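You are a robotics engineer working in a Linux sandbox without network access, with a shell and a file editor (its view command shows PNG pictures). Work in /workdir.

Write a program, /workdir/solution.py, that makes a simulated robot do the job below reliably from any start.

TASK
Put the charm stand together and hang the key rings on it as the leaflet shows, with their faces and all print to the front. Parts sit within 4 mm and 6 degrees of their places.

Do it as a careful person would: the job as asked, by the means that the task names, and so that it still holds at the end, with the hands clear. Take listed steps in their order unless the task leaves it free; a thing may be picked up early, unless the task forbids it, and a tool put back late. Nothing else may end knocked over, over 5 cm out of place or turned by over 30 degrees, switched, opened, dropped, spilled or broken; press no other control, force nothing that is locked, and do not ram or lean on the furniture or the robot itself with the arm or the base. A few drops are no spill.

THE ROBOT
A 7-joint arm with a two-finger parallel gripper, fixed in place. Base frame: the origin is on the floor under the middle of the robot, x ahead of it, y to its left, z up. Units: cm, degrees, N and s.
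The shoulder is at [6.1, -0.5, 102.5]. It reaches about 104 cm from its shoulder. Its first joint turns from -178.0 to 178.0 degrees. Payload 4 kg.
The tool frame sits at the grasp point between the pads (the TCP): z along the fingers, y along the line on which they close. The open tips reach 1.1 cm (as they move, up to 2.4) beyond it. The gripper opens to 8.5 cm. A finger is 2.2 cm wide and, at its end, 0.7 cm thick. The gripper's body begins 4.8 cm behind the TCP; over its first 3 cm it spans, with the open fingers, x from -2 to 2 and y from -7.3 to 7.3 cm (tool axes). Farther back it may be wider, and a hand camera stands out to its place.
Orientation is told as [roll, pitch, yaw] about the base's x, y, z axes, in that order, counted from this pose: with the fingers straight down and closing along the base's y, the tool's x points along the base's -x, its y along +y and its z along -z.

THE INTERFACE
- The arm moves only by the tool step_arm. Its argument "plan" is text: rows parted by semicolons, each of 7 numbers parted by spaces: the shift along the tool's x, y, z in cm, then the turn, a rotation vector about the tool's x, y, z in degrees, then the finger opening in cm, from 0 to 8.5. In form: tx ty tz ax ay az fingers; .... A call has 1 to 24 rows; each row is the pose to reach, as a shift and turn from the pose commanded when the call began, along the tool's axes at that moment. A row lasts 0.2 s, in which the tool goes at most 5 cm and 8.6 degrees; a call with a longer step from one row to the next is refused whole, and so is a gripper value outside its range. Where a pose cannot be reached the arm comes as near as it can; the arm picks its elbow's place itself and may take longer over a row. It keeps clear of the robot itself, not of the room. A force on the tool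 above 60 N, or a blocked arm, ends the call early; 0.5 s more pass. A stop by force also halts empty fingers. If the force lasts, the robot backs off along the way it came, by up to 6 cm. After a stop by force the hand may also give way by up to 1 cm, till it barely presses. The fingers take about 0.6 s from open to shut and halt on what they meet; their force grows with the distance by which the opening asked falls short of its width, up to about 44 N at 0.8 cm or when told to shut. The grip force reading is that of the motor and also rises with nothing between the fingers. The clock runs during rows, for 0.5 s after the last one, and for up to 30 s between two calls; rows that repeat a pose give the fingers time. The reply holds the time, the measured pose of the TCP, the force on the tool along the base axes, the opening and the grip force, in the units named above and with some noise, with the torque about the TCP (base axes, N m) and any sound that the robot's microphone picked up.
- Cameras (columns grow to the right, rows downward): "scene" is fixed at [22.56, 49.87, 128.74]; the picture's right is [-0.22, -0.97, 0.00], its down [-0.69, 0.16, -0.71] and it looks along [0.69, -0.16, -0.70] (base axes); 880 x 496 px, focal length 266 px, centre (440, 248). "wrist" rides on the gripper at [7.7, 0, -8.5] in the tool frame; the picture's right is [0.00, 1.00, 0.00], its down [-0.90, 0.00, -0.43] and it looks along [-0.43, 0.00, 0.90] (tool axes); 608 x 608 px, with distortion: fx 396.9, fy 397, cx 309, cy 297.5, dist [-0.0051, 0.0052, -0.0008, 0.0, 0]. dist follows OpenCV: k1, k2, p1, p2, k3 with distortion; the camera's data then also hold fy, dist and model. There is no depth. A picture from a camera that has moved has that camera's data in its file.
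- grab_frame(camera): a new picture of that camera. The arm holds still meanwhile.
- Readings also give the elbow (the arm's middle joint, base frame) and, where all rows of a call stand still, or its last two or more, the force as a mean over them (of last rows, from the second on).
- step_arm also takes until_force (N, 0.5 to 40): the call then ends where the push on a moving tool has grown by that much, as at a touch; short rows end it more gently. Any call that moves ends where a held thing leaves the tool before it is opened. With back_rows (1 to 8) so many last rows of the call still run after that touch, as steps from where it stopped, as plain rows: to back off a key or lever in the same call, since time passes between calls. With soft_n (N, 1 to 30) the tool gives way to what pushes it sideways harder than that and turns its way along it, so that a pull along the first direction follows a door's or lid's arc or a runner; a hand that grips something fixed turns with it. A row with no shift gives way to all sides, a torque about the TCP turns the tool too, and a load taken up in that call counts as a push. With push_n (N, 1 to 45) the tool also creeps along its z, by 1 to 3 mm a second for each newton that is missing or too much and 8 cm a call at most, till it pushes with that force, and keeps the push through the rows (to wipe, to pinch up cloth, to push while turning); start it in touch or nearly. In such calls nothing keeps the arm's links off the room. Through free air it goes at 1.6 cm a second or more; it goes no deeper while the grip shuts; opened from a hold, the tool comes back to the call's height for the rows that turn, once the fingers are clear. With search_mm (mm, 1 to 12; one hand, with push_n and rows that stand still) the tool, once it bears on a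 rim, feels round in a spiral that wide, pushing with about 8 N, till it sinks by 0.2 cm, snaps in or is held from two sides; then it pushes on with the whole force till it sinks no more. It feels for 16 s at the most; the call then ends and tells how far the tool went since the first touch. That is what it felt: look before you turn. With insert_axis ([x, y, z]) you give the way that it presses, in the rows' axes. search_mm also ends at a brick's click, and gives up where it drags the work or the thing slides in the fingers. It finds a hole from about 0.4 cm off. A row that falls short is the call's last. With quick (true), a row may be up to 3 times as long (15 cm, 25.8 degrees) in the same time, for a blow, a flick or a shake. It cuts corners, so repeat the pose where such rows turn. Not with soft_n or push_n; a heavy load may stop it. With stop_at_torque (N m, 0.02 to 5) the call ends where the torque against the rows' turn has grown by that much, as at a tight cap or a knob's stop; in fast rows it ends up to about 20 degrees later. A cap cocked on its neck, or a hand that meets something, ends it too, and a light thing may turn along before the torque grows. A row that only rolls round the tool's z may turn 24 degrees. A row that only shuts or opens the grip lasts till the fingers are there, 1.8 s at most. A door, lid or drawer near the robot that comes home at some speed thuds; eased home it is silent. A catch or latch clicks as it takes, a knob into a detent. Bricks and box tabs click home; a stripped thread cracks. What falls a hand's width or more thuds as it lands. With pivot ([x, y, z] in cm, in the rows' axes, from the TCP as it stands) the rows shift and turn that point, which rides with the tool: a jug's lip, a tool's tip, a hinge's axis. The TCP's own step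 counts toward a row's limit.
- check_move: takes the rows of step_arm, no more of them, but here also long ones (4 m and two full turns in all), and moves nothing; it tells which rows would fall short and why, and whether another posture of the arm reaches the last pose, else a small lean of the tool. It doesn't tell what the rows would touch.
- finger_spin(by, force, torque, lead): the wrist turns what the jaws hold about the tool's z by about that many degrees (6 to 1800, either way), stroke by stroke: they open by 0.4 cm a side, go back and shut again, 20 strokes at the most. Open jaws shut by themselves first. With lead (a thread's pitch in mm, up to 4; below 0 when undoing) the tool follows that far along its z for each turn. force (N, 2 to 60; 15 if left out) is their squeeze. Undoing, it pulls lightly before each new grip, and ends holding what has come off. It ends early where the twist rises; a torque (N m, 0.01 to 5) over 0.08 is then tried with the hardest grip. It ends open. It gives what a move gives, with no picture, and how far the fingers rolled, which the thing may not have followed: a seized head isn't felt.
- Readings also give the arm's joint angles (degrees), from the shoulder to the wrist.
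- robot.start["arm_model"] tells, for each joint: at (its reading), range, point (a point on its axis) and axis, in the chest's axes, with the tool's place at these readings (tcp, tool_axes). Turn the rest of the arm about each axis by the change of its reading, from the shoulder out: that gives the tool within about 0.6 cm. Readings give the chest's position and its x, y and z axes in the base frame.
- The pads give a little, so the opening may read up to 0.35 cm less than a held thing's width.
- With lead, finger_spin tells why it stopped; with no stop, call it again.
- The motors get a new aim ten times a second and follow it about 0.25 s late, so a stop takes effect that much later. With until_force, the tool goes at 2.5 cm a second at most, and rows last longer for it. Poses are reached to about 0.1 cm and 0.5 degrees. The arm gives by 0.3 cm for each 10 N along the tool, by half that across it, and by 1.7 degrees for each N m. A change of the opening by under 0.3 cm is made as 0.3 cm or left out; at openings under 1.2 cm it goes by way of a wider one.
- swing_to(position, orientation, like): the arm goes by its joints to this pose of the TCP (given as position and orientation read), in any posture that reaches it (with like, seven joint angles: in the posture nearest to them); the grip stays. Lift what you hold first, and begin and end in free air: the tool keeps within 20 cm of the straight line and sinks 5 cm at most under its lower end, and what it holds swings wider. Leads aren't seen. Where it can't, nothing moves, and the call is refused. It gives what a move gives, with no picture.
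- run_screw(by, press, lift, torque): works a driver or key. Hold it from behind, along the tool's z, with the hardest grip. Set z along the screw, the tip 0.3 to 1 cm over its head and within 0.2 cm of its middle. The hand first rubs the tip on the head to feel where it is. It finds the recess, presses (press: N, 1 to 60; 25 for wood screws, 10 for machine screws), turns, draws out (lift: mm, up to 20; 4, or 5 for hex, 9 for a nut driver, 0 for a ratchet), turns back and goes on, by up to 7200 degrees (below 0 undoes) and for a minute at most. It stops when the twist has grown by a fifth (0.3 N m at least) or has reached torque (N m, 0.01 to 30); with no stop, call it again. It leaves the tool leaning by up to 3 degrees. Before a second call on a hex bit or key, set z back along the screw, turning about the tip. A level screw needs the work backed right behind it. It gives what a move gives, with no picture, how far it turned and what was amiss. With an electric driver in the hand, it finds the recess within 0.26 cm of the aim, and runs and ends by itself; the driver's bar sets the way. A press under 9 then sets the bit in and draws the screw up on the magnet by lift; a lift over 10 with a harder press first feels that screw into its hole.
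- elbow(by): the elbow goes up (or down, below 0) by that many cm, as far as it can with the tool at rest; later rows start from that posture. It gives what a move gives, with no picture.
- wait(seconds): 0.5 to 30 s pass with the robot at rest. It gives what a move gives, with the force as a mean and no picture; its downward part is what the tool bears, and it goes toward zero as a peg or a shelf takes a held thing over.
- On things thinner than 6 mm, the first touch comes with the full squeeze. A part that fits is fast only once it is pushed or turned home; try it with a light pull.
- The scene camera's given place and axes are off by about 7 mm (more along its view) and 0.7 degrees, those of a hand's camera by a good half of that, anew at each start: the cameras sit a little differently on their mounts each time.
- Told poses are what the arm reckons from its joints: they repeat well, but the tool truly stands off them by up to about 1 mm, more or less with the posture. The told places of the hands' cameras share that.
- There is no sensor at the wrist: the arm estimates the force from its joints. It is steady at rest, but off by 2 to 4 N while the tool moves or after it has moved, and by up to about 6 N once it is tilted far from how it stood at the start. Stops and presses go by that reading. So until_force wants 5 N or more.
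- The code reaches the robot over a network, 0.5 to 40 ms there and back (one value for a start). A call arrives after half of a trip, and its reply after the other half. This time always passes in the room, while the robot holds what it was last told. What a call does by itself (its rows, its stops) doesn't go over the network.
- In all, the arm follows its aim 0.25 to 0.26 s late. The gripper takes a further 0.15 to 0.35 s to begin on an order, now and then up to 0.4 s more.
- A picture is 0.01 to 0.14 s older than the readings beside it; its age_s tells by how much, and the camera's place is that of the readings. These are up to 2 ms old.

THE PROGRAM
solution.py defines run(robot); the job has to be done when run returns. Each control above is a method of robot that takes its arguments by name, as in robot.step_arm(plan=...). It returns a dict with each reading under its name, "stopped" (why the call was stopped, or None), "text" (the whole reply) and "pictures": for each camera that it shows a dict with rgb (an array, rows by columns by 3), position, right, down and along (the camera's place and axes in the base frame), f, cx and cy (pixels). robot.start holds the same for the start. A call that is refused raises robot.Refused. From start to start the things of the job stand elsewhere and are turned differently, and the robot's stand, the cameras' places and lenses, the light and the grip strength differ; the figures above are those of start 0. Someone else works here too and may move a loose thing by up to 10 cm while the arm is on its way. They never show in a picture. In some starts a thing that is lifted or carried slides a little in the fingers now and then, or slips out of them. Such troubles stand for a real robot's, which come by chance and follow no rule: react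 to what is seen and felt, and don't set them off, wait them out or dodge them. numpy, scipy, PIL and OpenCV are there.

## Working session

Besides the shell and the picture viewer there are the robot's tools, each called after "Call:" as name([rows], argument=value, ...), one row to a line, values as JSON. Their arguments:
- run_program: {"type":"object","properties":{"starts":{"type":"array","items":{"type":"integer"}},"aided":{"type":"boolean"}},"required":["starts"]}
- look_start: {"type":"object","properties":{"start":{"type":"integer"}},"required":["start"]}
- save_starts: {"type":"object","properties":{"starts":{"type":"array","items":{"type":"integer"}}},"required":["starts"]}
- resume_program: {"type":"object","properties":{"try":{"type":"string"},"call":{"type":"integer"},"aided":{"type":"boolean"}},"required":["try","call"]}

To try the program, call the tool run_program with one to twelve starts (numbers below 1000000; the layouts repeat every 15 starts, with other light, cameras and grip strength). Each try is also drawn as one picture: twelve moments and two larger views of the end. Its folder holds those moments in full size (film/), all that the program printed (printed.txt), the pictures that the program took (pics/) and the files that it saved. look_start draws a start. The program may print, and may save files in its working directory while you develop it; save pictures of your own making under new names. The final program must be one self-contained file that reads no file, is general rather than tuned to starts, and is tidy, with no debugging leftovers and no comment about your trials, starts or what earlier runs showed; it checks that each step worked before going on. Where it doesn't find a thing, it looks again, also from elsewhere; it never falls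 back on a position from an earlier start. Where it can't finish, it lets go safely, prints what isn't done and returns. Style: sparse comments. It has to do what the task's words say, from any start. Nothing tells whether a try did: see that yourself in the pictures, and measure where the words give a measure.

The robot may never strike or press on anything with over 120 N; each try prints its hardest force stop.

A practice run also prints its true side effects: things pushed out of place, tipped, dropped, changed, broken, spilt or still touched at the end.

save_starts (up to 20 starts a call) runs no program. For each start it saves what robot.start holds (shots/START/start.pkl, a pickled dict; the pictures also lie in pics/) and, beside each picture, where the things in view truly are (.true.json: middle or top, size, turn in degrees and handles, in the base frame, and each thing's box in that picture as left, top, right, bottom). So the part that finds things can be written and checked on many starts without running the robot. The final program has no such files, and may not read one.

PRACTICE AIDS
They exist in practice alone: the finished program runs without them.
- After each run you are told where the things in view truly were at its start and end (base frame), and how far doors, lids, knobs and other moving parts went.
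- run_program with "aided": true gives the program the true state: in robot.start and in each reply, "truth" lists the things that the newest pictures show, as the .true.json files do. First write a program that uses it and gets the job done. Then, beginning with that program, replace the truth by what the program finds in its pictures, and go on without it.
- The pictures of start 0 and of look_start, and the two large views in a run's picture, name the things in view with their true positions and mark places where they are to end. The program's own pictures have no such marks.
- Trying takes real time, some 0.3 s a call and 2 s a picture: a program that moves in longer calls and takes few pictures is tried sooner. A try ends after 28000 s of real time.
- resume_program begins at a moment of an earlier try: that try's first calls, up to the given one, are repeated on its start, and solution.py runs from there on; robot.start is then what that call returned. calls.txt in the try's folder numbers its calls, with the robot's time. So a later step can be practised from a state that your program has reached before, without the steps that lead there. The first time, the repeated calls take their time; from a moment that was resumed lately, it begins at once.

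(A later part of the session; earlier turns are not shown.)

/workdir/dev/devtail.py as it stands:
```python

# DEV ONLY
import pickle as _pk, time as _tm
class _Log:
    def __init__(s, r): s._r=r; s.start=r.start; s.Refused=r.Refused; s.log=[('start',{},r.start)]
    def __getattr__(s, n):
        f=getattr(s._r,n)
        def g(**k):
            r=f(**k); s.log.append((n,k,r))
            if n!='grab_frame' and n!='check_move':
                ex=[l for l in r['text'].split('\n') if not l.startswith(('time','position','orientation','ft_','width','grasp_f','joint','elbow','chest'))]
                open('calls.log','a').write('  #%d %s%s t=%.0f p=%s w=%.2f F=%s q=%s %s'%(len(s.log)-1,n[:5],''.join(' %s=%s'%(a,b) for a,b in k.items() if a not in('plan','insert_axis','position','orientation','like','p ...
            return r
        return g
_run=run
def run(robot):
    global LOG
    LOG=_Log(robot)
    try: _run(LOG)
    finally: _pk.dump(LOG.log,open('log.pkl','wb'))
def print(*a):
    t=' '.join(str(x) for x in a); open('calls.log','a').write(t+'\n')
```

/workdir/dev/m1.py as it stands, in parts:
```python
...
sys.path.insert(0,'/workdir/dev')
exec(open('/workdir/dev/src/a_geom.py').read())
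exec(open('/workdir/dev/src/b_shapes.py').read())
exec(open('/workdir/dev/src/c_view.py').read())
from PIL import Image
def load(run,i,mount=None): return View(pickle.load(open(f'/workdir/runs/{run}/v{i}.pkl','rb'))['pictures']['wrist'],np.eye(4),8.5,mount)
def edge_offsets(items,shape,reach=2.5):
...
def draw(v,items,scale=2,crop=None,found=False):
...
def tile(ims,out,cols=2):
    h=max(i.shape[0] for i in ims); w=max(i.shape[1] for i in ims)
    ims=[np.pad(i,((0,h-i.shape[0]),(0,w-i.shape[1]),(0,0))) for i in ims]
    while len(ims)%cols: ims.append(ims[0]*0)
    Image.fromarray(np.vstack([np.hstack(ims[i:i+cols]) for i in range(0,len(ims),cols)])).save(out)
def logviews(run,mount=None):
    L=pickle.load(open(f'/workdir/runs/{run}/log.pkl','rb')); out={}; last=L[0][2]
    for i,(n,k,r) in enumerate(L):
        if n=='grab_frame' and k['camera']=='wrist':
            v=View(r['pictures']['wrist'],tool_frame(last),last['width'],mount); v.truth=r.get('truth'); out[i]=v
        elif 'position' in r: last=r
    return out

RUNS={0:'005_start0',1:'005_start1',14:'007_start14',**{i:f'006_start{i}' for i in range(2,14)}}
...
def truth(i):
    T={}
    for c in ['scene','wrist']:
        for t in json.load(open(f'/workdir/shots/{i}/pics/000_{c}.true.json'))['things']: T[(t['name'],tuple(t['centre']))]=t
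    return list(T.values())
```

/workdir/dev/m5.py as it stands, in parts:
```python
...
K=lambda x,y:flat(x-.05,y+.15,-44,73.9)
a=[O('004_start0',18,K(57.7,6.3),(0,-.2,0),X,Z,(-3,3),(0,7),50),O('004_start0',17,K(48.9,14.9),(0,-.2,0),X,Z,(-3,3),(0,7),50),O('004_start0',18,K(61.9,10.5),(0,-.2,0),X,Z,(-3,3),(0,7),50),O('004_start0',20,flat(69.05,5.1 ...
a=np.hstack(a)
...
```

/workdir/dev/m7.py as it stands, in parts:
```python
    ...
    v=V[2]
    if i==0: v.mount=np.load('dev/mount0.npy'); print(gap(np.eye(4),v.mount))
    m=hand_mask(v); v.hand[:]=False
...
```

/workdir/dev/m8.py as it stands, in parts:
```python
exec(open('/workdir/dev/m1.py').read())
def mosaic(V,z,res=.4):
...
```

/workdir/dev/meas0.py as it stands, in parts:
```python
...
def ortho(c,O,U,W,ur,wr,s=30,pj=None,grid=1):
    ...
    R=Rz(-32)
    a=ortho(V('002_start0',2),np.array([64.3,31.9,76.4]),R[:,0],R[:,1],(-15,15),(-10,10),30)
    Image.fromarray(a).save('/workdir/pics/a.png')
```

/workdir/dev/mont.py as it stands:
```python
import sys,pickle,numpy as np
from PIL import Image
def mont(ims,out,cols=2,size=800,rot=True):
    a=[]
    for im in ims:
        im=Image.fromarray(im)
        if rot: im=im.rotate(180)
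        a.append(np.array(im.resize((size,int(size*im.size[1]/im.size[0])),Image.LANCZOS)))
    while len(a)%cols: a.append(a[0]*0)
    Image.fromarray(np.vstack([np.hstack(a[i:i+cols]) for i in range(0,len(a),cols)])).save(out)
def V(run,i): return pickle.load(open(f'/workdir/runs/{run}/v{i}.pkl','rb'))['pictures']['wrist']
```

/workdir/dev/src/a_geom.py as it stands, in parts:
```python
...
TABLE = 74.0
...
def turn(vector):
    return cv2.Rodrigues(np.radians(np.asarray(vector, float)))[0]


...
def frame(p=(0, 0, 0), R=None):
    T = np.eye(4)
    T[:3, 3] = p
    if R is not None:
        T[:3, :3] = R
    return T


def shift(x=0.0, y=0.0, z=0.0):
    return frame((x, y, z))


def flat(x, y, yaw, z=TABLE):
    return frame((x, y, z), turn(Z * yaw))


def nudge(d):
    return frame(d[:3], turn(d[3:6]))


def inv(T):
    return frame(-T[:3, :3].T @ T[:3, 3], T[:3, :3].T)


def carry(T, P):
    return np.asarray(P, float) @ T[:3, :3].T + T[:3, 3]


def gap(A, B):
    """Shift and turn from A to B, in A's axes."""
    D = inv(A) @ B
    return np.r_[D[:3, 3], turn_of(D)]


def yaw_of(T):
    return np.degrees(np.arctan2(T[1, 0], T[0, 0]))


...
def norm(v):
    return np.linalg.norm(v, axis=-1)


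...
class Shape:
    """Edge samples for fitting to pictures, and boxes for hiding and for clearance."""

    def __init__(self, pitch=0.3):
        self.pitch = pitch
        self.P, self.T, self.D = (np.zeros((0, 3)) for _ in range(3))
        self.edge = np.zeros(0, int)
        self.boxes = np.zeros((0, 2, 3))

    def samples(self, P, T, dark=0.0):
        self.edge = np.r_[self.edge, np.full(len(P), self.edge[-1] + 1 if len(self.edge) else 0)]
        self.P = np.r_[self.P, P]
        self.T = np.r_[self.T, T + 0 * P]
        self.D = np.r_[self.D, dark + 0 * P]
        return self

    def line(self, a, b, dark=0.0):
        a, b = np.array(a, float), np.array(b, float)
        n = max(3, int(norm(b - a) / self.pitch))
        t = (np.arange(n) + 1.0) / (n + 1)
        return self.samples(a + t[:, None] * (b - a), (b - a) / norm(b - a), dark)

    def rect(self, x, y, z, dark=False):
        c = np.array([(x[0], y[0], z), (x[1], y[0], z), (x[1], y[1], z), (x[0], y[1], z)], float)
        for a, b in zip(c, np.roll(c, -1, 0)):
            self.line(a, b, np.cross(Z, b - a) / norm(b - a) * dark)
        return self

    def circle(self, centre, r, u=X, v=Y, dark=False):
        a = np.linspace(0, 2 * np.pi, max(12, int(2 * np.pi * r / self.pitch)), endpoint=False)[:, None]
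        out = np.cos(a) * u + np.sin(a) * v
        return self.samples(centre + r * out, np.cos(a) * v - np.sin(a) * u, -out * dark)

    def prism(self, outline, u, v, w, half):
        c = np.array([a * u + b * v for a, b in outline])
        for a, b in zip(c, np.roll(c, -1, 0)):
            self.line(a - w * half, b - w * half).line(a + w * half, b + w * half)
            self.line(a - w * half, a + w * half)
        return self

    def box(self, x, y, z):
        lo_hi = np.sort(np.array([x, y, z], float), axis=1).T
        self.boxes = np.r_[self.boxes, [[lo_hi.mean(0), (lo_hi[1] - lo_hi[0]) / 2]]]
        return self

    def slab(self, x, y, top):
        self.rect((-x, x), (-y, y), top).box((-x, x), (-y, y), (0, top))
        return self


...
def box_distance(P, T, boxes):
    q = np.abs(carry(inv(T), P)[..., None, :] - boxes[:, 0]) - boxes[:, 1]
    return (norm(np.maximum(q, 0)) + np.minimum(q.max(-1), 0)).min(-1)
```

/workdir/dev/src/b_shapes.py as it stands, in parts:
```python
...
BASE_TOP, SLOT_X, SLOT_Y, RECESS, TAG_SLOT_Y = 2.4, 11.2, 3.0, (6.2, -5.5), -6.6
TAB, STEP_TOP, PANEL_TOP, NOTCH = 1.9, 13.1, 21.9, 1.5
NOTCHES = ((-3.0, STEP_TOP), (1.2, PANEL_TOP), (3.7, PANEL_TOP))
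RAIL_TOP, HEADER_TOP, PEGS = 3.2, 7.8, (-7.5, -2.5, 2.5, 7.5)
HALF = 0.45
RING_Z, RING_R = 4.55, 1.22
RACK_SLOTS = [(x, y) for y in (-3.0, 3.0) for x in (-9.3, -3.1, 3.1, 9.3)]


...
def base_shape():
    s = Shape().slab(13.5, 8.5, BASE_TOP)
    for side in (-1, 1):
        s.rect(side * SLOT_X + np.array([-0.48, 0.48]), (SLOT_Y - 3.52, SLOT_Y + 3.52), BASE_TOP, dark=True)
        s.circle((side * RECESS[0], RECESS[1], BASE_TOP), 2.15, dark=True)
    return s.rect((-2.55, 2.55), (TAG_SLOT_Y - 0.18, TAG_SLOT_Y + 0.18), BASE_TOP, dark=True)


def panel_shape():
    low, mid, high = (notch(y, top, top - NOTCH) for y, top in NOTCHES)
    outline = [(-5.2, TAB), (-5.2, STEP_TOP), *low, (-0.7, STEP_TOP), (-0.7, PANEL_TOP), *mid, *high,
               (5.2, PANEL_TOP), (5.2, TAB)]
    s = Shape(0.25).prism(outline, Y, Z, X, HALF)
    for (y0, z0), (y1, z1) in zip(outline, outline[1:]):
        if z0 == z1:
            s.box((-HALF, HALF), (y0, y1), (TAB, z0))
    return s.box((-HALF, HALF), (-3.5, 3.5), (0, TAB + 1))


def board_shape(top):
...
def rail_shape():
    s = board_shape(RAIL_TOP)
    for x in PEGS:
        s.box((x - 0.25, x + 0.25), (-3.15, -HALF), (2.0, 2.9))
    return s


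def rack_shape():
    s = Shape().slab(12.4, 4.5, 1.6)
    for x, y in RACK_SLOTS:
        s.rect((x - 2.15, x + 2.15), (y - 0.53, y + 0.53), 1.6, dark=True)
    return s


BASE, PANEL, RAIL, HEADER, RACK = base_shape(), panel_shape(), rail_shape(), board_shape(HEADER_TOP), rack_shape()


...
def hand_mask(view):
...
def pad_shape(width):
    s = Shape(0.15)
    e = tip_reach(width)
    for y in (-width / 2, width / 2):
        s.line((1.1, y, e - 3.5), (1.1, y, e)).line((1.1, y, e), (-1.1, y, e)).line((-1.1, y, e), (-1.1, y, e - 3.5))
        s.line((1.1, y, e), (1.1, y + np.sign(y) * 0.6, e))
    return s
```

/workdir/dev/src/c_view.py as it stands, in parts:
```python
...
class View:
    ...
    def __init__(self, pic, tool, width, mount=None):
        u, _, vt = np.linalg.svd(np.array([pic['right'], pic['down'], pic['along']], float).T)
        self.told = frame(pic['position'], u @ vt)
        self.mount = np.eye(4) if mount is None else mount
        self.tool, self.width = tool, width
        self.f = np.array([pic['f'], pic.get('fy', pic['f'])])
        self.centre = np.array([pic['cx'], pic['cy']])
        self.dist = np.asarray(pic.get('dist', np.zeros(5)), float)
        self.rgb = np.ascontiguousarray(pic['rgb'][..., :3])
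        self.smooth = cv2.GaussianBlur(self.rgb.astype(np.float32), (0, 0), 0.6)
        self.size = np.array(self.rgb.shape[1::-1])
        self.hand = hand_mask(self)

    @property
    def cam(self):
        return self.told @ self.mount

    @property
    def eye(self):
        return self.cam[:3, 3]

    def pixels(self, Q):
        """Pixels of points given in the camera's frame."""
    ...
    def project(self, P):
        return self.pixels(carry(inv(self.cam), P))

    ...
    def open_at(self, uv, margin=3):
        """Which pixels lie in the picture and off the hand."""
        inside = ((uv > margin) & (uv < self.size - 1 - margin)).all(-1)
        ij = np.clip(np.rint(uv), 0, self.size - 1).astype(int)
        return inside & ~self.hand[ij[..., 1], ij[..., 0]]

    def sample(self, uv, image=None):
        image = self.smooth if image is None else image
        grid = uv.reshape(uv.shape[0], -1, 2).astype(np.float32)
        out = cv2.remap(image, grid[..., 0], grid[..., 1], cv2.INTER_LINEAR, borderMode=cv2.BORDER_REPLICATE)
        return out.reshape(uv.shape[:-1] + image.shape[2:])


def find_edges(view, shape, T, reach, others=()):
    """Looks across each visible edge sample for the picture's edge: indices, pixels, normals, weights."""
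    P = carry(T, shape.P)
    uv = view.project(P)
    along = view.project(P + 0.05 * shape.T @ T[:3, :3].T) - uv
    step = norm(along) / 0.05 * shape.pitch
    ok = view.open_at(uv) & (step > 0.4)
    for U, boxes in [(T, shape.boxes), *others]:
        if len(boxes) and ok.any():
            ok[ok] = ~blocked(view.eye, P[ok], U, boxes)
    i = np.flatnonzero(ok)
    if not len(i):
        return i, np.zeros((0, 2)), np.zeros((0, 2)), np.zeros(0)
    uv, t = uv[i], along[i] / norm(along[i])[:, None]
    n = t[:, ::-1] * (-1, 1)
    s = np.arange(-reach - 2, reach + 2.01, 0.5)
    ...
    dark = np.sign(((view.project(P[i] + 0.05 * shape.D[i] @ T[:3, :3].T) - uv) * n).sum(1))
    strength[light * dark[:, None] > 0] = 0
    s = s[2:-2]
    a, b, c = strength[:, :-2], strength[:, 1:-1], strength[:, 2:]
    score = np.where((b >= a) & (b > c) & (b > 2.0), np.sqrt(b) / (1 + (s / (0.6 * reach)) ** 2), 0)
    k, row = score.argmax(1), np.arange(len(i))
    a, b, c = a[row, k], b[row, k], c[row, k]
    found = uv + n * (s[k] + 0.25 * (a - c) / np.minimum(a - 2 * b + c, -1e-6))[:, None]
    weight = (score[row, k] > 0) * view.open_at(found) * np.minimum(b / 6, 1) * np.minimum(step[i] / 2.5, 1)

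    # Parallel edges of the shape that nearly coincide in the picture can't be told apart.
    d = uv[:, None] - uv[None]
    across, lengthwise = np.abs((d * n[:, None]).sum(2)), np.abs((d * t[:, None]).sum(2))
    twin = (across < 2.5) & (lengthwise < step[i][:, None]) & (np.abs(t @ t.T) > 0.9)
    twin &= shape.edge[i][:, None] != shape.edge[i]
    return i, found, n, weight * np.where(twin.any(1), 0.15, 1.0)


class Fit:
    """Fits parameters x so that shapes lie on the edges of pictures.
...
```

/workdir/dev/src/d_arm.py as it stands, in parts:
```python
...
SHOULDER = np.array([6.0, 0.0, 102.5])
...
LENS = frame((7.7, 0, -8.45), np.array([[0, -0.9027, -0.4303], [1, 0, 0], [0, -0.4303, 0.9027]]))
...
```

View /workdir/pics/a.png

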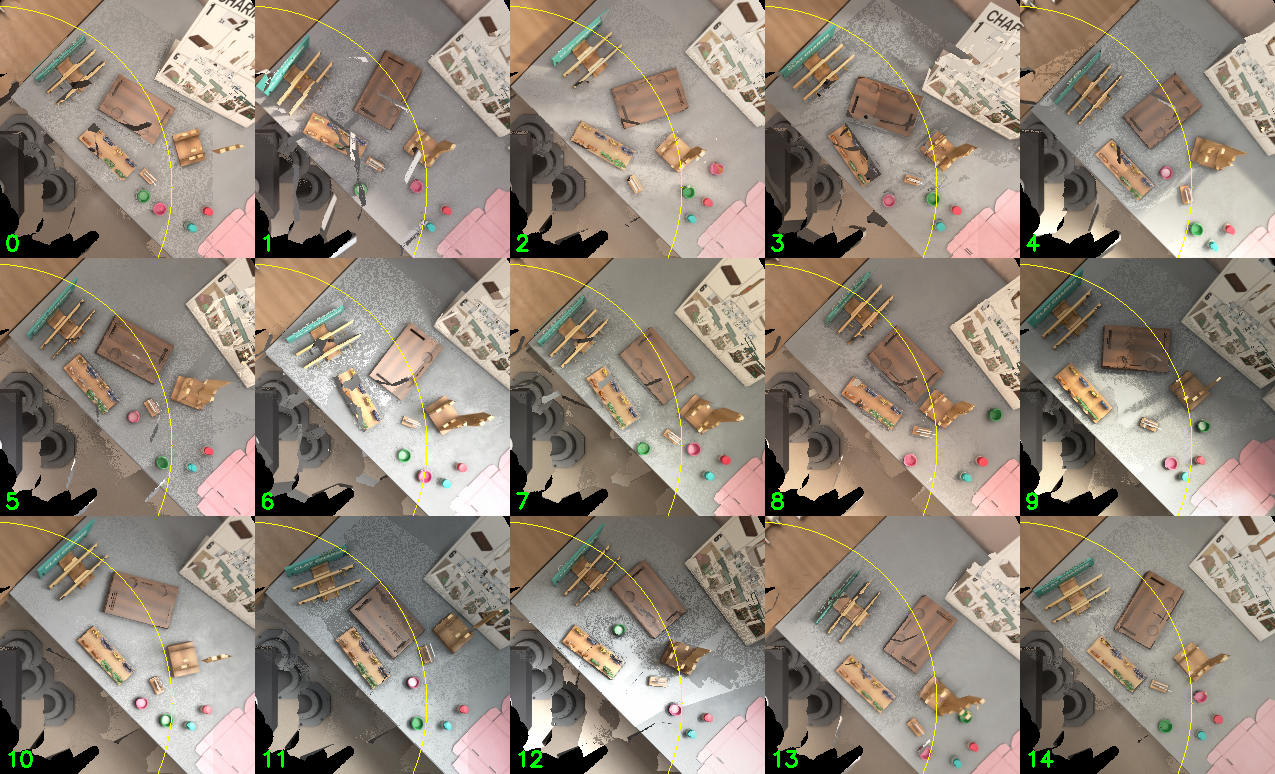

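```bash
cd /workdir
cat > dev/m9.py <<'EOF'
exec(open('/workdir/dev/m1.py').read())
from meas0 import ortho
M=np.load('dev/mount0.npy')
# leaflet frame: x along bottom edge, y up the sheet
def sheet(w,h):
    s=Shape(.5); s.rect((0,w),(0,h),0); return s
vs=[load('002_start0',i,M) for i in (0,1,2,5)]+[load('004_start0',i,M) for i in (6,10,11,12)]
for v in vs:
    m=(cv2.GaussianBlur(v.rgb,(0,0),1).max(2)<62).astype(np.uint8); m=cv2.morphologyEx(m,cv2.MORPH_OPEN,np.ones((9,9))); v.hand=cv2.dilate(m,np.ones((15,15)))>0
U=np.array([.888,-.459,0]);V=np.array([.217,.42,.885]);V-=U*(U@V);V/=norm(V);U/=norm(U)
T0=frame((71.5,44.6,74.2),np.array([U,V,np.cross(U,V)]).T)
S=sheet(42,29.7)
F=Fit(lambda x:[(v,S,T0@nudge(x),v.cam,()) for v in vs],[1,1,1,3,3,3],(14,10,8,6,4,2.5,2)); T=T0@nudge(F.x); print(T.round(3),F.share)
edge_offsets([(v,T,()) for v in vs],S,5)
a=ortho({'rgb':vs[1].rgb},T[:3,3],T[:3,0],T[:3,1],(-1,43),(-1,31),22,pj=vs[0].project,grid=1) if 0 else ortho({'rgb':vs[0].rgb},T[:3,3],T[:3,0],T[:3,1],(-1,43),(-1,31),22,pj=vs[0].project,grid=1)
Image.fromarray(a).save('pics/a.png'); np.save('dev/leaf0.npy',T)
# pad edges
for i in (0,2,3):
    v=list(logviews(RUNS[i]).values())[2]
    Image.fromarray(cv2.resize(v.rgb[370:530,90:220],None,fx=4,fy=4,interpolation=cv2.INTER_CUBIC)).save(f'pics/pad{i}.png')
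EOF
python3 dev/m9.py
```

```text
[[ 8.8800e-01  2.3800e-01 -3.9500e-01  7.1239e+01]
 [-4.6100e-01  4.4200e-01 -7.7000e-01  4.3676e+01]
 [-9.0000e-03  8.6500e-01  5.0100e-01  7.4998e+01]
 [ 0.0000e+00  0.0000e+00  0.0000e+00  1.0000e+00]] 0.7814088598402323
0 mid [21.  0.  0.] dir [1. 0. 0.] -> [21.    -0.173 -0.42 ] sd [0.18 0.02 0.05] 450
1 mid [42.   14.85  0.  ] dir [0. 1. 0.] -> [42.093 14.85  -0.087] sd [0.04 0.18 0.03] 265
2 mid [21.  29.7  0. ] dir [-1.  0.  0.] -> [2.1000e+01 2.9821e+01 1.9000e-02] sd [0.18 0.04 0.15] 63
3 mid [ 0.   14.85  0.  ] dir [ 0. -1.  0.] -> [ 0.032 14.85  -0.598] sd [0.01 0.18 0.08] 114
```

View /workdir/pics/a.png

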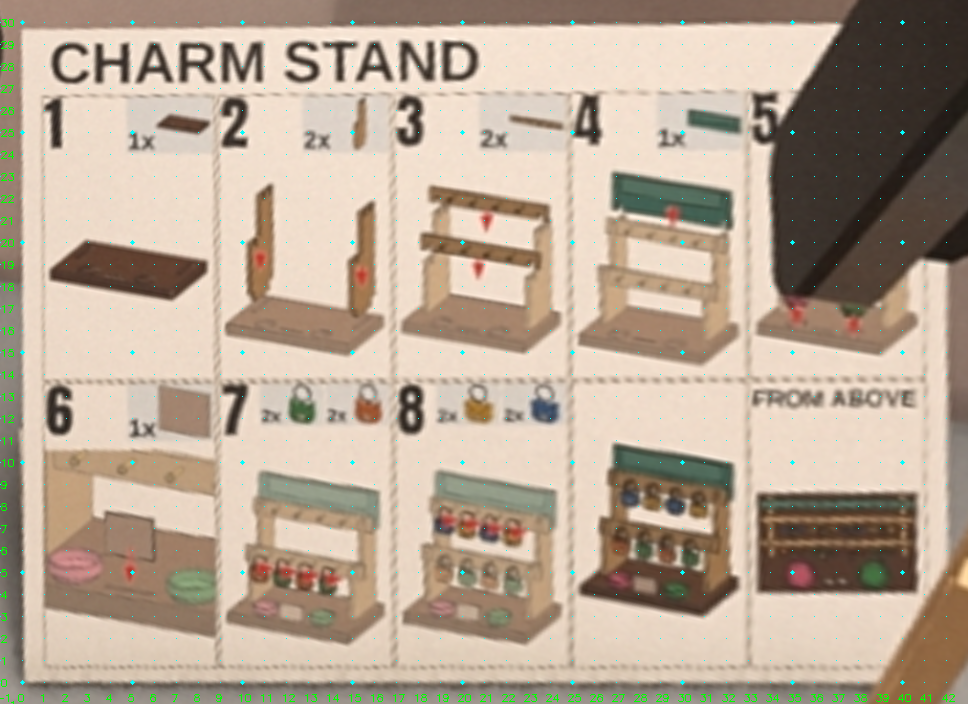

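```bash
cd /workdir; cat > dev/m10.py <<'EOF'
exec(open('/workdir/dev/m1.py').read())
from meas0 import ortho
M=np.load('dev/mount0.npy'); T=np.load('dev/leaf0.npy')@shift(0,-.1,-.1)
v=load('004_start0',2,M)
a=ortho({'rgb':v.rgb},T[:3,3],T[:3,0],T[:3,1],(33,41.5),(3.5,9.5),80,pj=v.project,grid=50)
v=list(logviews(RUNS[0],M).values())[2]; v.hand[:]=False
b=draw(v,[(pad_shape(v.width),v.tool)],4)[350*4:530*4,90*4:220*4]
tile([a,b],'pics/a.png')
EOF
python3 dev/m10.py
```

```text
(no output)
```

View /workdir/pics/a.png

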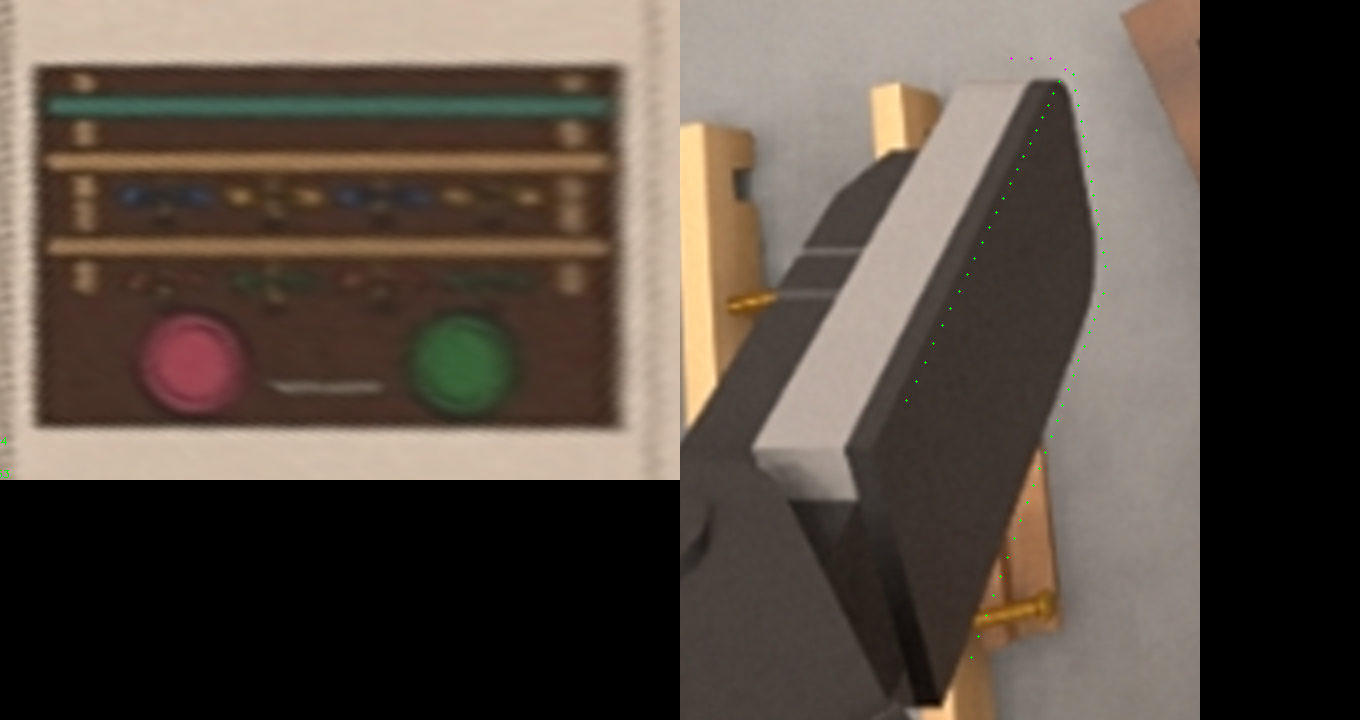

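```bash
cd /workdir
python3 - <<'EOF'
s=open('/workdir/dev/src/b_shapes.py').read()
s=s.replace("NOTCHES = ((-3.0, STEP_TOP), (1.2, PANEL_TOP), (3.7, PANEL_TOP))","NOTCHES = ((-3.0, STEP_TOP), (1.0, PANEL_TOP), (3.6, PANEL_TOP))").replace("(-0.7, STEP_TOP), (-0.7, PANEL_TOP)","(-0.8, STEP_TOP), (-0.8, PANEL_TOP)")
s=s.replace('''BASE, PANEL, RAIL, HEADER, RACK = base_shape(), panel_shape(), rail_shape(), board_shape(HEADER_TOP), rack_shape()
''','''def tag_shape():
    s = Shape(0.2).prism([(-2.5, 0), (2.5, 0), (2.5, TAG_TOP), (-2.5, TAG_TOP)], X, Z, Y, 0.15)
    return s.box((-2.5, 2.5), (-0.15, 0.15), (0, TAG_TOP))


def dish_shape():
    s = Shape(0.25).circle(Z * DISH_TOP, DISH_R).circle(Z * DISH_TOP, 2.22)
    for x, y in ((2.6, 1.0), (2.3, 1.8), (1.8, 2.3), (1.0, 2.6)):
        s.box((-x, x), (-y, y), (0, DISH_TOP - 0.05))
    return s


def charm_shape():
    s = Shape(0.15).circle(Z * RING_Z, RING_R, X, Z)
    return s.box((-1.95, 1.95), (-0.4, 0.4), (0, 3.2)).box((-1.3, 1.3), (-0.1, 0.1), (3.2, 5.8))


def leaflet_shape():
    at = lambda x, v, n=0.0: X * x + SHEET_UP * v + np.cross(X, SHEET_UP) * n + Z * 0.2
    s = Shape(0.8)
    corners = [at(-21, 0), at(21, 0), at(21, 29.7), at(-21, 29.7)]
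    for a, b in zip(corners, corners[1:] + corners[:1]):
        s.line(a, b, np.cross(b - a, np.cross(X, SHEET_UP)) / norm(b - a))
    for v in np.arange(0, 29, 3.0):
        s.box((-21, 21), (v * SHEET_UP[1] + 0.1, 19), (0, (v + 3) * SHEET_UP[2]))
    return s


def group(*members):
    """One shape made of several (shape, frame)."""
    s = Shape()
    for shape, T in members:
        for e in np.unique(shape.edge):
            i = shape.edge == e
            s.samples(carry(T, shape.P[i]), shape.T[i], shape.D[i])
        s.boxes = np.r_[s.boxes, shape.boxes + [T[:3, 3], (0, 0, 0)]]
    return s


BASE, PANEL, RAIL, HEADER, RACK = base_shape(), panel_shape(), rail_shape(), board_shape(HEADER_TOP), rack_shape()
TAG, DISH, CHARM, LEAFLET = tag_shape(), dish_shape(), charm_shape(), leaflet_shape()
PANEL_BLOCK, TAG_BLOCK = Shape().slab(6.5, 5.0, 2.4), Shape(0.2).slab(3.3, 1.8, 1.6)
BOARD_BLOCK = Shape().box((-3.5, 3.5), (-8, 8), (0, 1.6))
POT = Shape().box((-1.9, 1.9), (-1.9, 1.9), (0, 3.6))
PANEL_SEATS = [shift(-3.8, 0, 0.5), shift(3.8, 0, 0.5)]
BOARD_SEATS = [shift(0, y, 0.5) for y in (-6.0, 0.0, 6.0)]
TAG_SEAT = shift(z=0.4)
PANEL_SET = group((PANEL_BLOCK, shift()), *[(PANEL, T) for T in PANEL_SEATS])
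BOARD_SET = group((BOARD_BLOCK, shift()), *zip((RAIL, RAIL, HEADER), BOARD_SEATS))
TAG_SET = group((TAG_BLOCK, shift()), (TAG, TAG_SEAT))
''')
s=s.replace("RING_Z, RING_R = 4.55, 1.22","RING_Z, RING_R = 4.55, 1.22\nTAG_TOP, DISH_TOP, DISH_R = 4.2, 2.2, 2.6\nSHEET_UP = np.array([0.0, 0.5, 0.866])")
s=s.replace('''        s.line((1.1, y, e - 3.5), (1.1, y, e)).line((1.1, y, e), (-1.1, y, e)).line((-1.1, y, e), (-1.1, y, e - 3.5))
        s.line((1.1, y, e), (1.1, y + np.sign(y) * 0.6, e))
''','''        s.line((0.9, y, e - 0.02), (-0.7, y, e - 0.02), -Z).line((-1.05, y, e - 0.4), (-1.05, y, e - 3.5), X)
''')
open('/workdir/dev/src/b_shapes.py','w').write(s)
s=open('/workdir/dev/src/c_view.py').read()
s=s.replace("    ok = view.open_at(uv) & (step > 0.4)\n","    ok = (view.open_at(uv) | shape.on_hand) & (step > 0.4)\n")
s=s.replace("    weight = (score[row, k] > 0) * view.open_at(found) * np.minimum(b / 6, 1) * np.minimum(step[i] / 2.5, 1)\n","    weight = (score[row, k] > 0) * (view.open_at(found) | shape.on_hand)\n    weight = weight * np.minimum(b / 6, 1) * np.minimum(step[i] / 2.5, 1)\n")
open('/workdir/dev/src/c_view.py','w').write(s)
s=open('/workdir/dev/src/a_geom.py').read()
s=s.replace("def __init__(self, pitch=0.3):\n        self.pitch = pitch","def __init__(self, pitch=0.3, on_hand=False):\n        self.pitch, self.on_hand = pitch, on_hand")
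open('/workdir/dev/src/a_geom.py','w').write(s)
s=open('/workdir/dev/src/b_shapes.py').read()
s=s.replace("    s = Shape(0.15)\n    e = tip_reach","    s = Shape(0.15, on_hand=True)\n    e = tip_reach")
open('/workdir/dev/src/b_shapes.py','w').write(s)
EOF
cat > dev/src/c2_find.py <<'EOF'

# ---------------------------------------------------------------- finding things

CELL = 0.33
HUES = {'orange': (8, 32), 'yellow': (36, 62), 'green': (95, 158), 'teal': (158, 190), 'blue': (198, 235),
        'pink': (318, 353), 'red': (340, 368)}


def settle(views, shape, T, spread=(1, 1, 0.1, 0.01, 0.01, 4), reaches=(8, 6, 4, 2.5, 2), others=()):
    """The frame near T in which the shape fits the pictures best, and that fit."""
    fit = Fit(lambda x: [(v, shape, T @ nudge(x), v.cam, others) for v in views], spread, reaches)
    return T @ nudge(fit.x), fit


def warmth(view):
    c = view.smooth + 8
    return np.clip(np.log(c[..., 0] / c[..., 2]), -0.1, 0.8)


def tinted(view, colour, least=0.4):
    """Where the picture has that strong colour."""
    h, s, v = cv2.split(cv2.cvtColor(view.smooth / 255 / view.cast, cv2.COLOR_RGB2HSV))
    lo, hi = HUES[colour]
    return (((h - lo) % 360 <= hi - lo) & (s > least) & (v > 0.08)).astype(np.float32)


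class Plan:
    """A level map of what pictures show, as seen from above."""

    def __init__(self, views, z, middle=(52, 15), radius=72):
        self.z, self.middle = z, np.array(middle[:2], float)
        self.half = int(radius / CELL)
        steps = np.arange(-self.half, self.half + 1) * CELL
        P = np.stack(np.broadcast_arrays(middle[0] + steps[None], middle[1] + steps[:, None], z), -1)
        self.maps = [(v, uv, v.open_at(uv)) for v in views for uv in [v.project(P)]]
        self.seen = np.any([ok for _, _, ok in self.maps], 0)

    def layers(self, image_of):
        return np.array([np.where(ok, v.sample(uv, image_of(v)), np.nan) for v, uv, ok in self.maps])

    def least(self, image_of):
        m = np.fmin.reduce(self.layers(image_of))
        return np.where(self.seen, m, np.nanmedian(m)).astype(np.float32)

    def mean(self, image_of):
        m = self.layers(image_of)
        return (np.nansum(m, 0) / np.maximum(np.isfinite(m).sum(0), 1)).astype(np.float32)

    def place(self, row, column, yaw=0.0):
        xy = self.middle + turn(Z * yaw)[:2, :2] @ (np.array([column, row]) - self.half) * CELL
        return flat(xy[0], xy[1], yaw)

    def turned(self, image, yaw):
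        M = cv2.getRotationMatrix2D((self.half, self.half), float(yaw), 1.0)
        return cv2.warpAffine(image, M, image.shape[::-1], borderMode=cv2.BORDER_REPLICATE)

    def peaks(self, score, count, apart):
        score, out = score.copy(), []
        for _ in range(count):
            row, column = np.unravel_index(score.argmax(), score.shape)
            out.append((score[row, column], row, column))
            cv2.circle(score, (int(column), int(row)), int(apart / CELL), -9, -1)
        return out

    def rectangles(self, image, a, b, count, step=3):
        """Likely frames of a rectangle, 2a by 2b, that is higher inside than round about."""
        def slid(m, d, axis):
            return np.roll(m, -int(round(d / CELL)), axis)

        found = []
        for yaw in range(0, 180, step):
            m = self.turned(image, yaw)
            sides = []
            for axis, long, far in ((0, a, b), (1, b, a)):
                size = (max(int(2 * long / CELL) - 2, 1) | 1, 1)
                strip = cv2.blur(m, size[::-1] if axis else size)
                sides += [slid(strip, s * max(far - 0.5, 0), axis) - slid(strip, s * (far + 0.6), axis) for s in (-1, 1)]
            sides = np.minimum(sides, 0.3)
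            score = sides.mean(0) + 0.5 * sides.min(0)
            found += [(s, self.place(r, c, yaw)) for s, r, c in self.peaks(score, 3, 3)]
        kept = []
        for _, T in sorted(found, key=lambda f: -f[0]):
            if all(norm(T[:2, 3] - U[:2, 3]) > 2 or abs(np.sin(np.radians(yaw_of(T) - yaw_of(U)))) > 0.2 for U in kept):
                kept.append(T)
        return kept[:count]


def best_fit(views, shape, guesses, least, others=()):
    """The frame that fits best among those near the guesses, or None."""
    fits = [settle(views, shape, T, reaches=(7, 4, 2.5), others=others) for T in guesses]
    fits = [(fit.share, T) for T, fit in fits if fit.seen > 0.2 * len(shape.P) and fit.share > least]
    return settle(views, shape, max(fits, key=lambda f: f[0])[1], others=others)[0] if fits else None


def both_ways(frames):
    return [T @ frame(R=turn(Z * a)) for T in frames for a in (0, 180)]


def facing_robot(frames):
    return [T for T in both_ways(frames) if T[:3, 1] @ (T[:3, 3] - SHOULDER) > 0]


def find_base(views, **area):
    plan = Plan(views, TABLE + BASE_TOP, **area)
    return best_fit(views, BASE, both_ways(plan.rectangles(plan.least(warmth), 13.5, 8.5, 2)), 0.65)


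def find_rack(views, **area):
    plan = Plan(views, TABLE + 1.6, **area)
    return best_fit(views, RACK, facing_robot(plan.rectangles(plan.mean(warmth), 12.4, 4.5, 3)), 0.5)


def find_panels(views, **area):
    plan = Plan(views, TABLE + 2.4, **area)
    return best_fit(views, PANEL_SET, both_ways(plan.rectangles(plan.least(warmth), 6.5, 5.0, 4, 4)), 0.5)


def find_boards(views, **area):
    plan = Plan(views, TABLE + 0.5 + RAIL_TOP, **area)
    rails = both_ways(plan.rectangles(plan.least(warmth), 13, HALF, 2, 2))
    return best_fit(views, BOARD_SET, [T @ shift(y=y) for T in rails for y in (0, 6)], 0.55)


def find_tag(views, **area):
    plan = Plan(views, TABLE + 1.6, **area)
    return best_fit(views, TAG_SET, facing_robot(plan.rectangles(plan.mean(warmth), 3.3, 1.8, 5, 6)), 0.6)


def ring_kernel(inner, outer):
    r = norm(np.moveaxis(np.mgrid[-13:14, -13:14], 0, -1)) * CELL
    k = ((r >= inner) & (r <= outer)).astype(np.float32)
    return k / k.sum()


def find_dish(views, colour, level=TABLE, **area):
    plan = Plan(views, level + DISH_TOP, **area)
    tint = plan.mean(lambda v: tinted(v, colour, 0.33))
    score = cv2.filter2D(tint, -1, ring_kernel(1.9, 2.5) - ring_kernel(3.1, 3.8))
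    guesses = [shift(z=level - TABLE) @ plan.place(r, c) for s, r, c in plan.peaks(score, 2, 3) if s > 0.5]
    return best_fit(views, DISH, guesses, 0.5)


def find_pots(views, known):
    """Small brightly coloured things that aren't part of the kit."""
    plan = Plan(views, TABLE + 3.0)
    tint = plan.mean(lambda v: tinted(v, 'red', 0.5) + tinted(v, 'teal'))
    score = cv2.filter2D(tint, -1, ring_kernel(0, 1.3) - ring_kernel(2.6, 3.4))
    pots = [plan.place(r, c) for s, r, c in plan.peaks(score, 6, 4) if s > 0.55]
    return [T for T in pots if all(box_distance(T[:3, 3] + Z, U, boxes) > 1 for U, boxes in known)]


def find_leaflets(views):
    """Frames of upright white sheets, from their foot lines."""
    plan = Plan(views, TABLE + 0.2)
    light = plan.mean(lambda v: np.log(v.smooth.min(2) + 8))
    busy = plan.least(lambda v: np.minimum(cv2.blur(np.abs(cv2.Laplacian(np.log(v.smooth[..., 1] + 8), -1)), (5, 5)), 0.05))
    found = []
    for yaw in range(-180, 180, 2):
        strip = cv2.blur(plan.turned(light, yaw), (int(36 / CELL) | 1, 1))
        print_ = cv2.blur(plan.turned(busy, yaw), (int(36 / CELL) | 1, 21))
        score = np.roll(strip, -1, 0) - np.roll(strip, 1, 0) + 12 * (np.roll(print_, -20, 0) - 2 * np.roll(print_, 13, 0))
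        found += [(s, plan.place(r, c, yaw)) for s, r, c in plan.peaks(score, 1, 20)]
    found = [T for _, T in sorted(found, key=lambda f: -f[0]) if T[:3, 1] @ (T[:3, 3] - SHOULDER) > 30]
    return best_fit(views, LEAFLET, [T @ shift(x) for T in found[:1] for x in range(-10, 11, 2)], 0.4)


def calibrate(views, base):
    """How the camera truly sits, from the base's and the open finger pads' edges; also the base's frame."""
    pads = pad_shape(views[0].width)
    grips = [v for v in views if abs(v.width - views[0].width) < 0.1]
    held = np.mean([gap(LENS, inv(v.tool) @ v.told) for v in views], 0)
    tool = inv(LENS @ nudge(held))

    def scene(x):
        items = [(v, pads, v.told @ tool @ frame(x[6:9]), v.told @ nudge(x), ()) for v in grips]
        if base is not None:
            T = base @ nudge([x[9], x[10], x[11], 0, 0, x[12]])
            items += [(v, BASE, T, v.told @ nudge(x), ()) for v in views]
        return items

    start = np.r_[gap(np.eye(4), views[0].mount), np.zeros(7)]
    if base is None:
        spread, reaches = [0.6] * 3 + [0.001] * 10, (40, 30, 20, 10, 5, 3)
    else:
        spread, reaches = [0.6] * 3 + [0.5] * 3 + [0.02] * 3 + [1, 1, 0.1, 2], (6, 4, 2.5, 2, 2)
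    x = Fit(scene, spread, reaches, start).x
    for v in views:
        v.remount(nudge(x))
    return nudge(x), inv(tool @ frame(x[6:9])) @ nudge(x)

EOF
python3 - <<'EOF'
s=open('/workdir/dev/src/c_view.py').read()
s=s.replace("        self.mount = np.eye(4) if mount is None else mount\n","")
s=s.replace("        self.hand = hand_mask(self)\n","""        self.cast = np.ones(3, np.float32)
        self.remount(np.eye(4) if mount is None else mount)

    def remount(self, mount):
        self.mount = mount
        self.hand = hand_mask(self)
""")
s=s.replace("""    @property
    def cam(self):""","""    @property
    def cam(self):""")
open('/workdir/dev/src/c_view.py','w').write(s)
s=open('/workdir/dev/m1.py').read()
s=s.replace("from PIL import Image","exec(open('/workdir/dev/src/c2_find.py').read())\nexec(open('/workdir/dev/src/d_arm.py').read())\nfrom PIL import Image")
open('/workdir/dev/m1.py','w').write(s)
EOF
cat > dev/t1.py <<'EOF'
exec(open('/workdir/dev/m1.py').read())
import time
out={}
for i in map(int,sys.argv[1:]):
    t0=time.time()
    V=list(logviews(RUNS[i]).values()); tr=truth(i)
    m0,_=calibrate(V,None)
    B=find_base(V)
    if B is None: print(i,'no base'); continue
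    m1,lens=calibrate(V,B); B=settle(V,BASE,B)[0]
    res=dict(base=B,rack=find_rack(V),panels=find_panels(V),boards=find_boards(V),tag=find_tag(V),pink=find_dish(V,'pink'),green=find_dish(V,'green'),leaf=find_leaflets(V))
    g=lambda n,k=0:[t for t in tr if n in t['name']][k]
    F=lambda t:flat(*t['centre'][:2],t['yaw'])
    ref=dict(base=F(g('base')),rack=F(g('orange'))@shift(9.3,3),panels=F(g('panel'))@shift(3.8),boards=F(g('header'))@shift(y=-6),tag=F(g('tag')),pink=F(g('pink')),green=F(g('green clay')))
    s=f'{i} {gap(np.eye(4),m0)[:3].round(2)} {gap(np.eye(4),m1).round(2)}\n   '
    for k,T in res.items():
        if T is None: s+=f' {k}:NONE'
        elif k in ref: d=gap(ref[k],T); s+=f' {k}:{norm(d[:2]):.2f}'+(f'/{d[5]:.1f}' if k not in('pink','green') else '')
        else: s+=f' {k}:{T[:2,3].round(1)} {yaw_of(T):.0f}'
    known=[(res[k],sh.boxes) for k,sh in [('pink',DISH),('boards',BOARD_SET)] if res[k] is not None]
    res['pots']=find_pots(V,known)
    print(s,'pots',len(res['pots']),'t',round(time.time()-t0),flush=True)
    res['mount']=m1; pickle.dump(res,open(f'dev/world{i}.pkl','wb'))
EOF
(python3 dev/t1.py 0 1 2 3 4 5 6 7 > /tmp/a.txt 2>&1 & python3 dev/t1.py 8 9 10 11 12 13 14 > /tmp/b.txt 2>&1; wait); cat /tmp/a.txt /tmp/b.txt
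```

```text
0 no base
1 [-0.09  0.28  0.18] [-0.27  0.67  0.11  0.21  0.3   0.26]
    base:0.11/-0.4 rack:0.17/-0.5 panels:0.16/0.2 boards:0.08/0.5 tag:0.22/-0.2 pink:0.12 green:0.07 leaf:NONE pots 4 t 16
2 [-0.05 -0.4   0.01] [-0.02 -0.44  0.   -0.01 -0.12  0.04]
    base:0.08/0.0 rack:0.10/0.3 panels:0.12/-0.5 boards:NONE tag:0.29/0.6 pink:0.09 green:0.06 leaf:NONE pots 3 t 17
3 no base
4 [0.01 0.07 0.01] [ 0.07  0.33  0.15 -0.14 -0.25  0.15]
    base:0.12/-0.1 rack:0.15/0.1 panels:0.10/-0.4 boards:0.13/0.2 tag:0.20/-0.2 pink:0.01 green:0.04 leaf:NONE pots 2 t 19
5 [-0.   -0.02 -0.05] [-0.   -0.23  0.36  0.07  0.18  0.2 ]
    base:0.32/-0.3 rack:0.28/0.1 panels:0.24/0.0 boards:0.28/-0.3 tag:0.24/-0.3 pink:0.28 green:0.22 leaf:NONE pots 2 t 12
6 [ 0.03 -0.02 -0.13] [-0.05 -0.28 -0.41 -0.2   0.29  0.37]
    base:0.14/-0.5 rack:0.15/-0.2 panels:0.27/-0.6 boards:0.14/-0.7 tag:0.34/0.1 pink:0.87 green:NONE leaf:NONE pots 1 t 10
7 [0.02 0.07 0.03] [-0.18  0.04 -0.28  0.31  0.3  -0.17]
    base:0.12/0.2 rack:0.15/-0.2 panels:0.21/-1.0 boards:0.07/-0.4 tag:0.21/0.3 pink:0.12 green:0.13 leaf:NONE pots 2 t 10
8 no base
9 [0.04 0.07 0.18] [ 0.08  0.01  0.37  0.21 -0.26 -0.04]
    base:0.09/-0.1 rack:0.09/-0.2 panels:0.04/-0.3 boards:0.05/-0.5 tag:0.30/0.2 pink:0.47 green:0.05 leaf:NONE pots 3 t 16
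10 no base
11 [ 0.11 -0.2   0.46] [ 0.14 -0.23  0.45 -0.25 -0.24 -0.22]
    base:0.13/-0.2 rack:0.09/0.0 panels:0.05/-0.5 boards:0.11/0.3 tag:0.21/-0.4 pink:0.04 green:0.04 leaf:NONE pots 2 t 17
12 [ 0.04 -0.02 -0.08] [ 0.13 -0.03  0.13  0.28  0.07 -0.21]
    base:0.06/0.0 rack:0.13/-0.0 panels:0.14/-0.5 boards:0.08/-0.2 tag:0.16/0.1 pink:0.40 green:0.09 leaf:NONE pots 1 t 19
13 no base
14 no base
```

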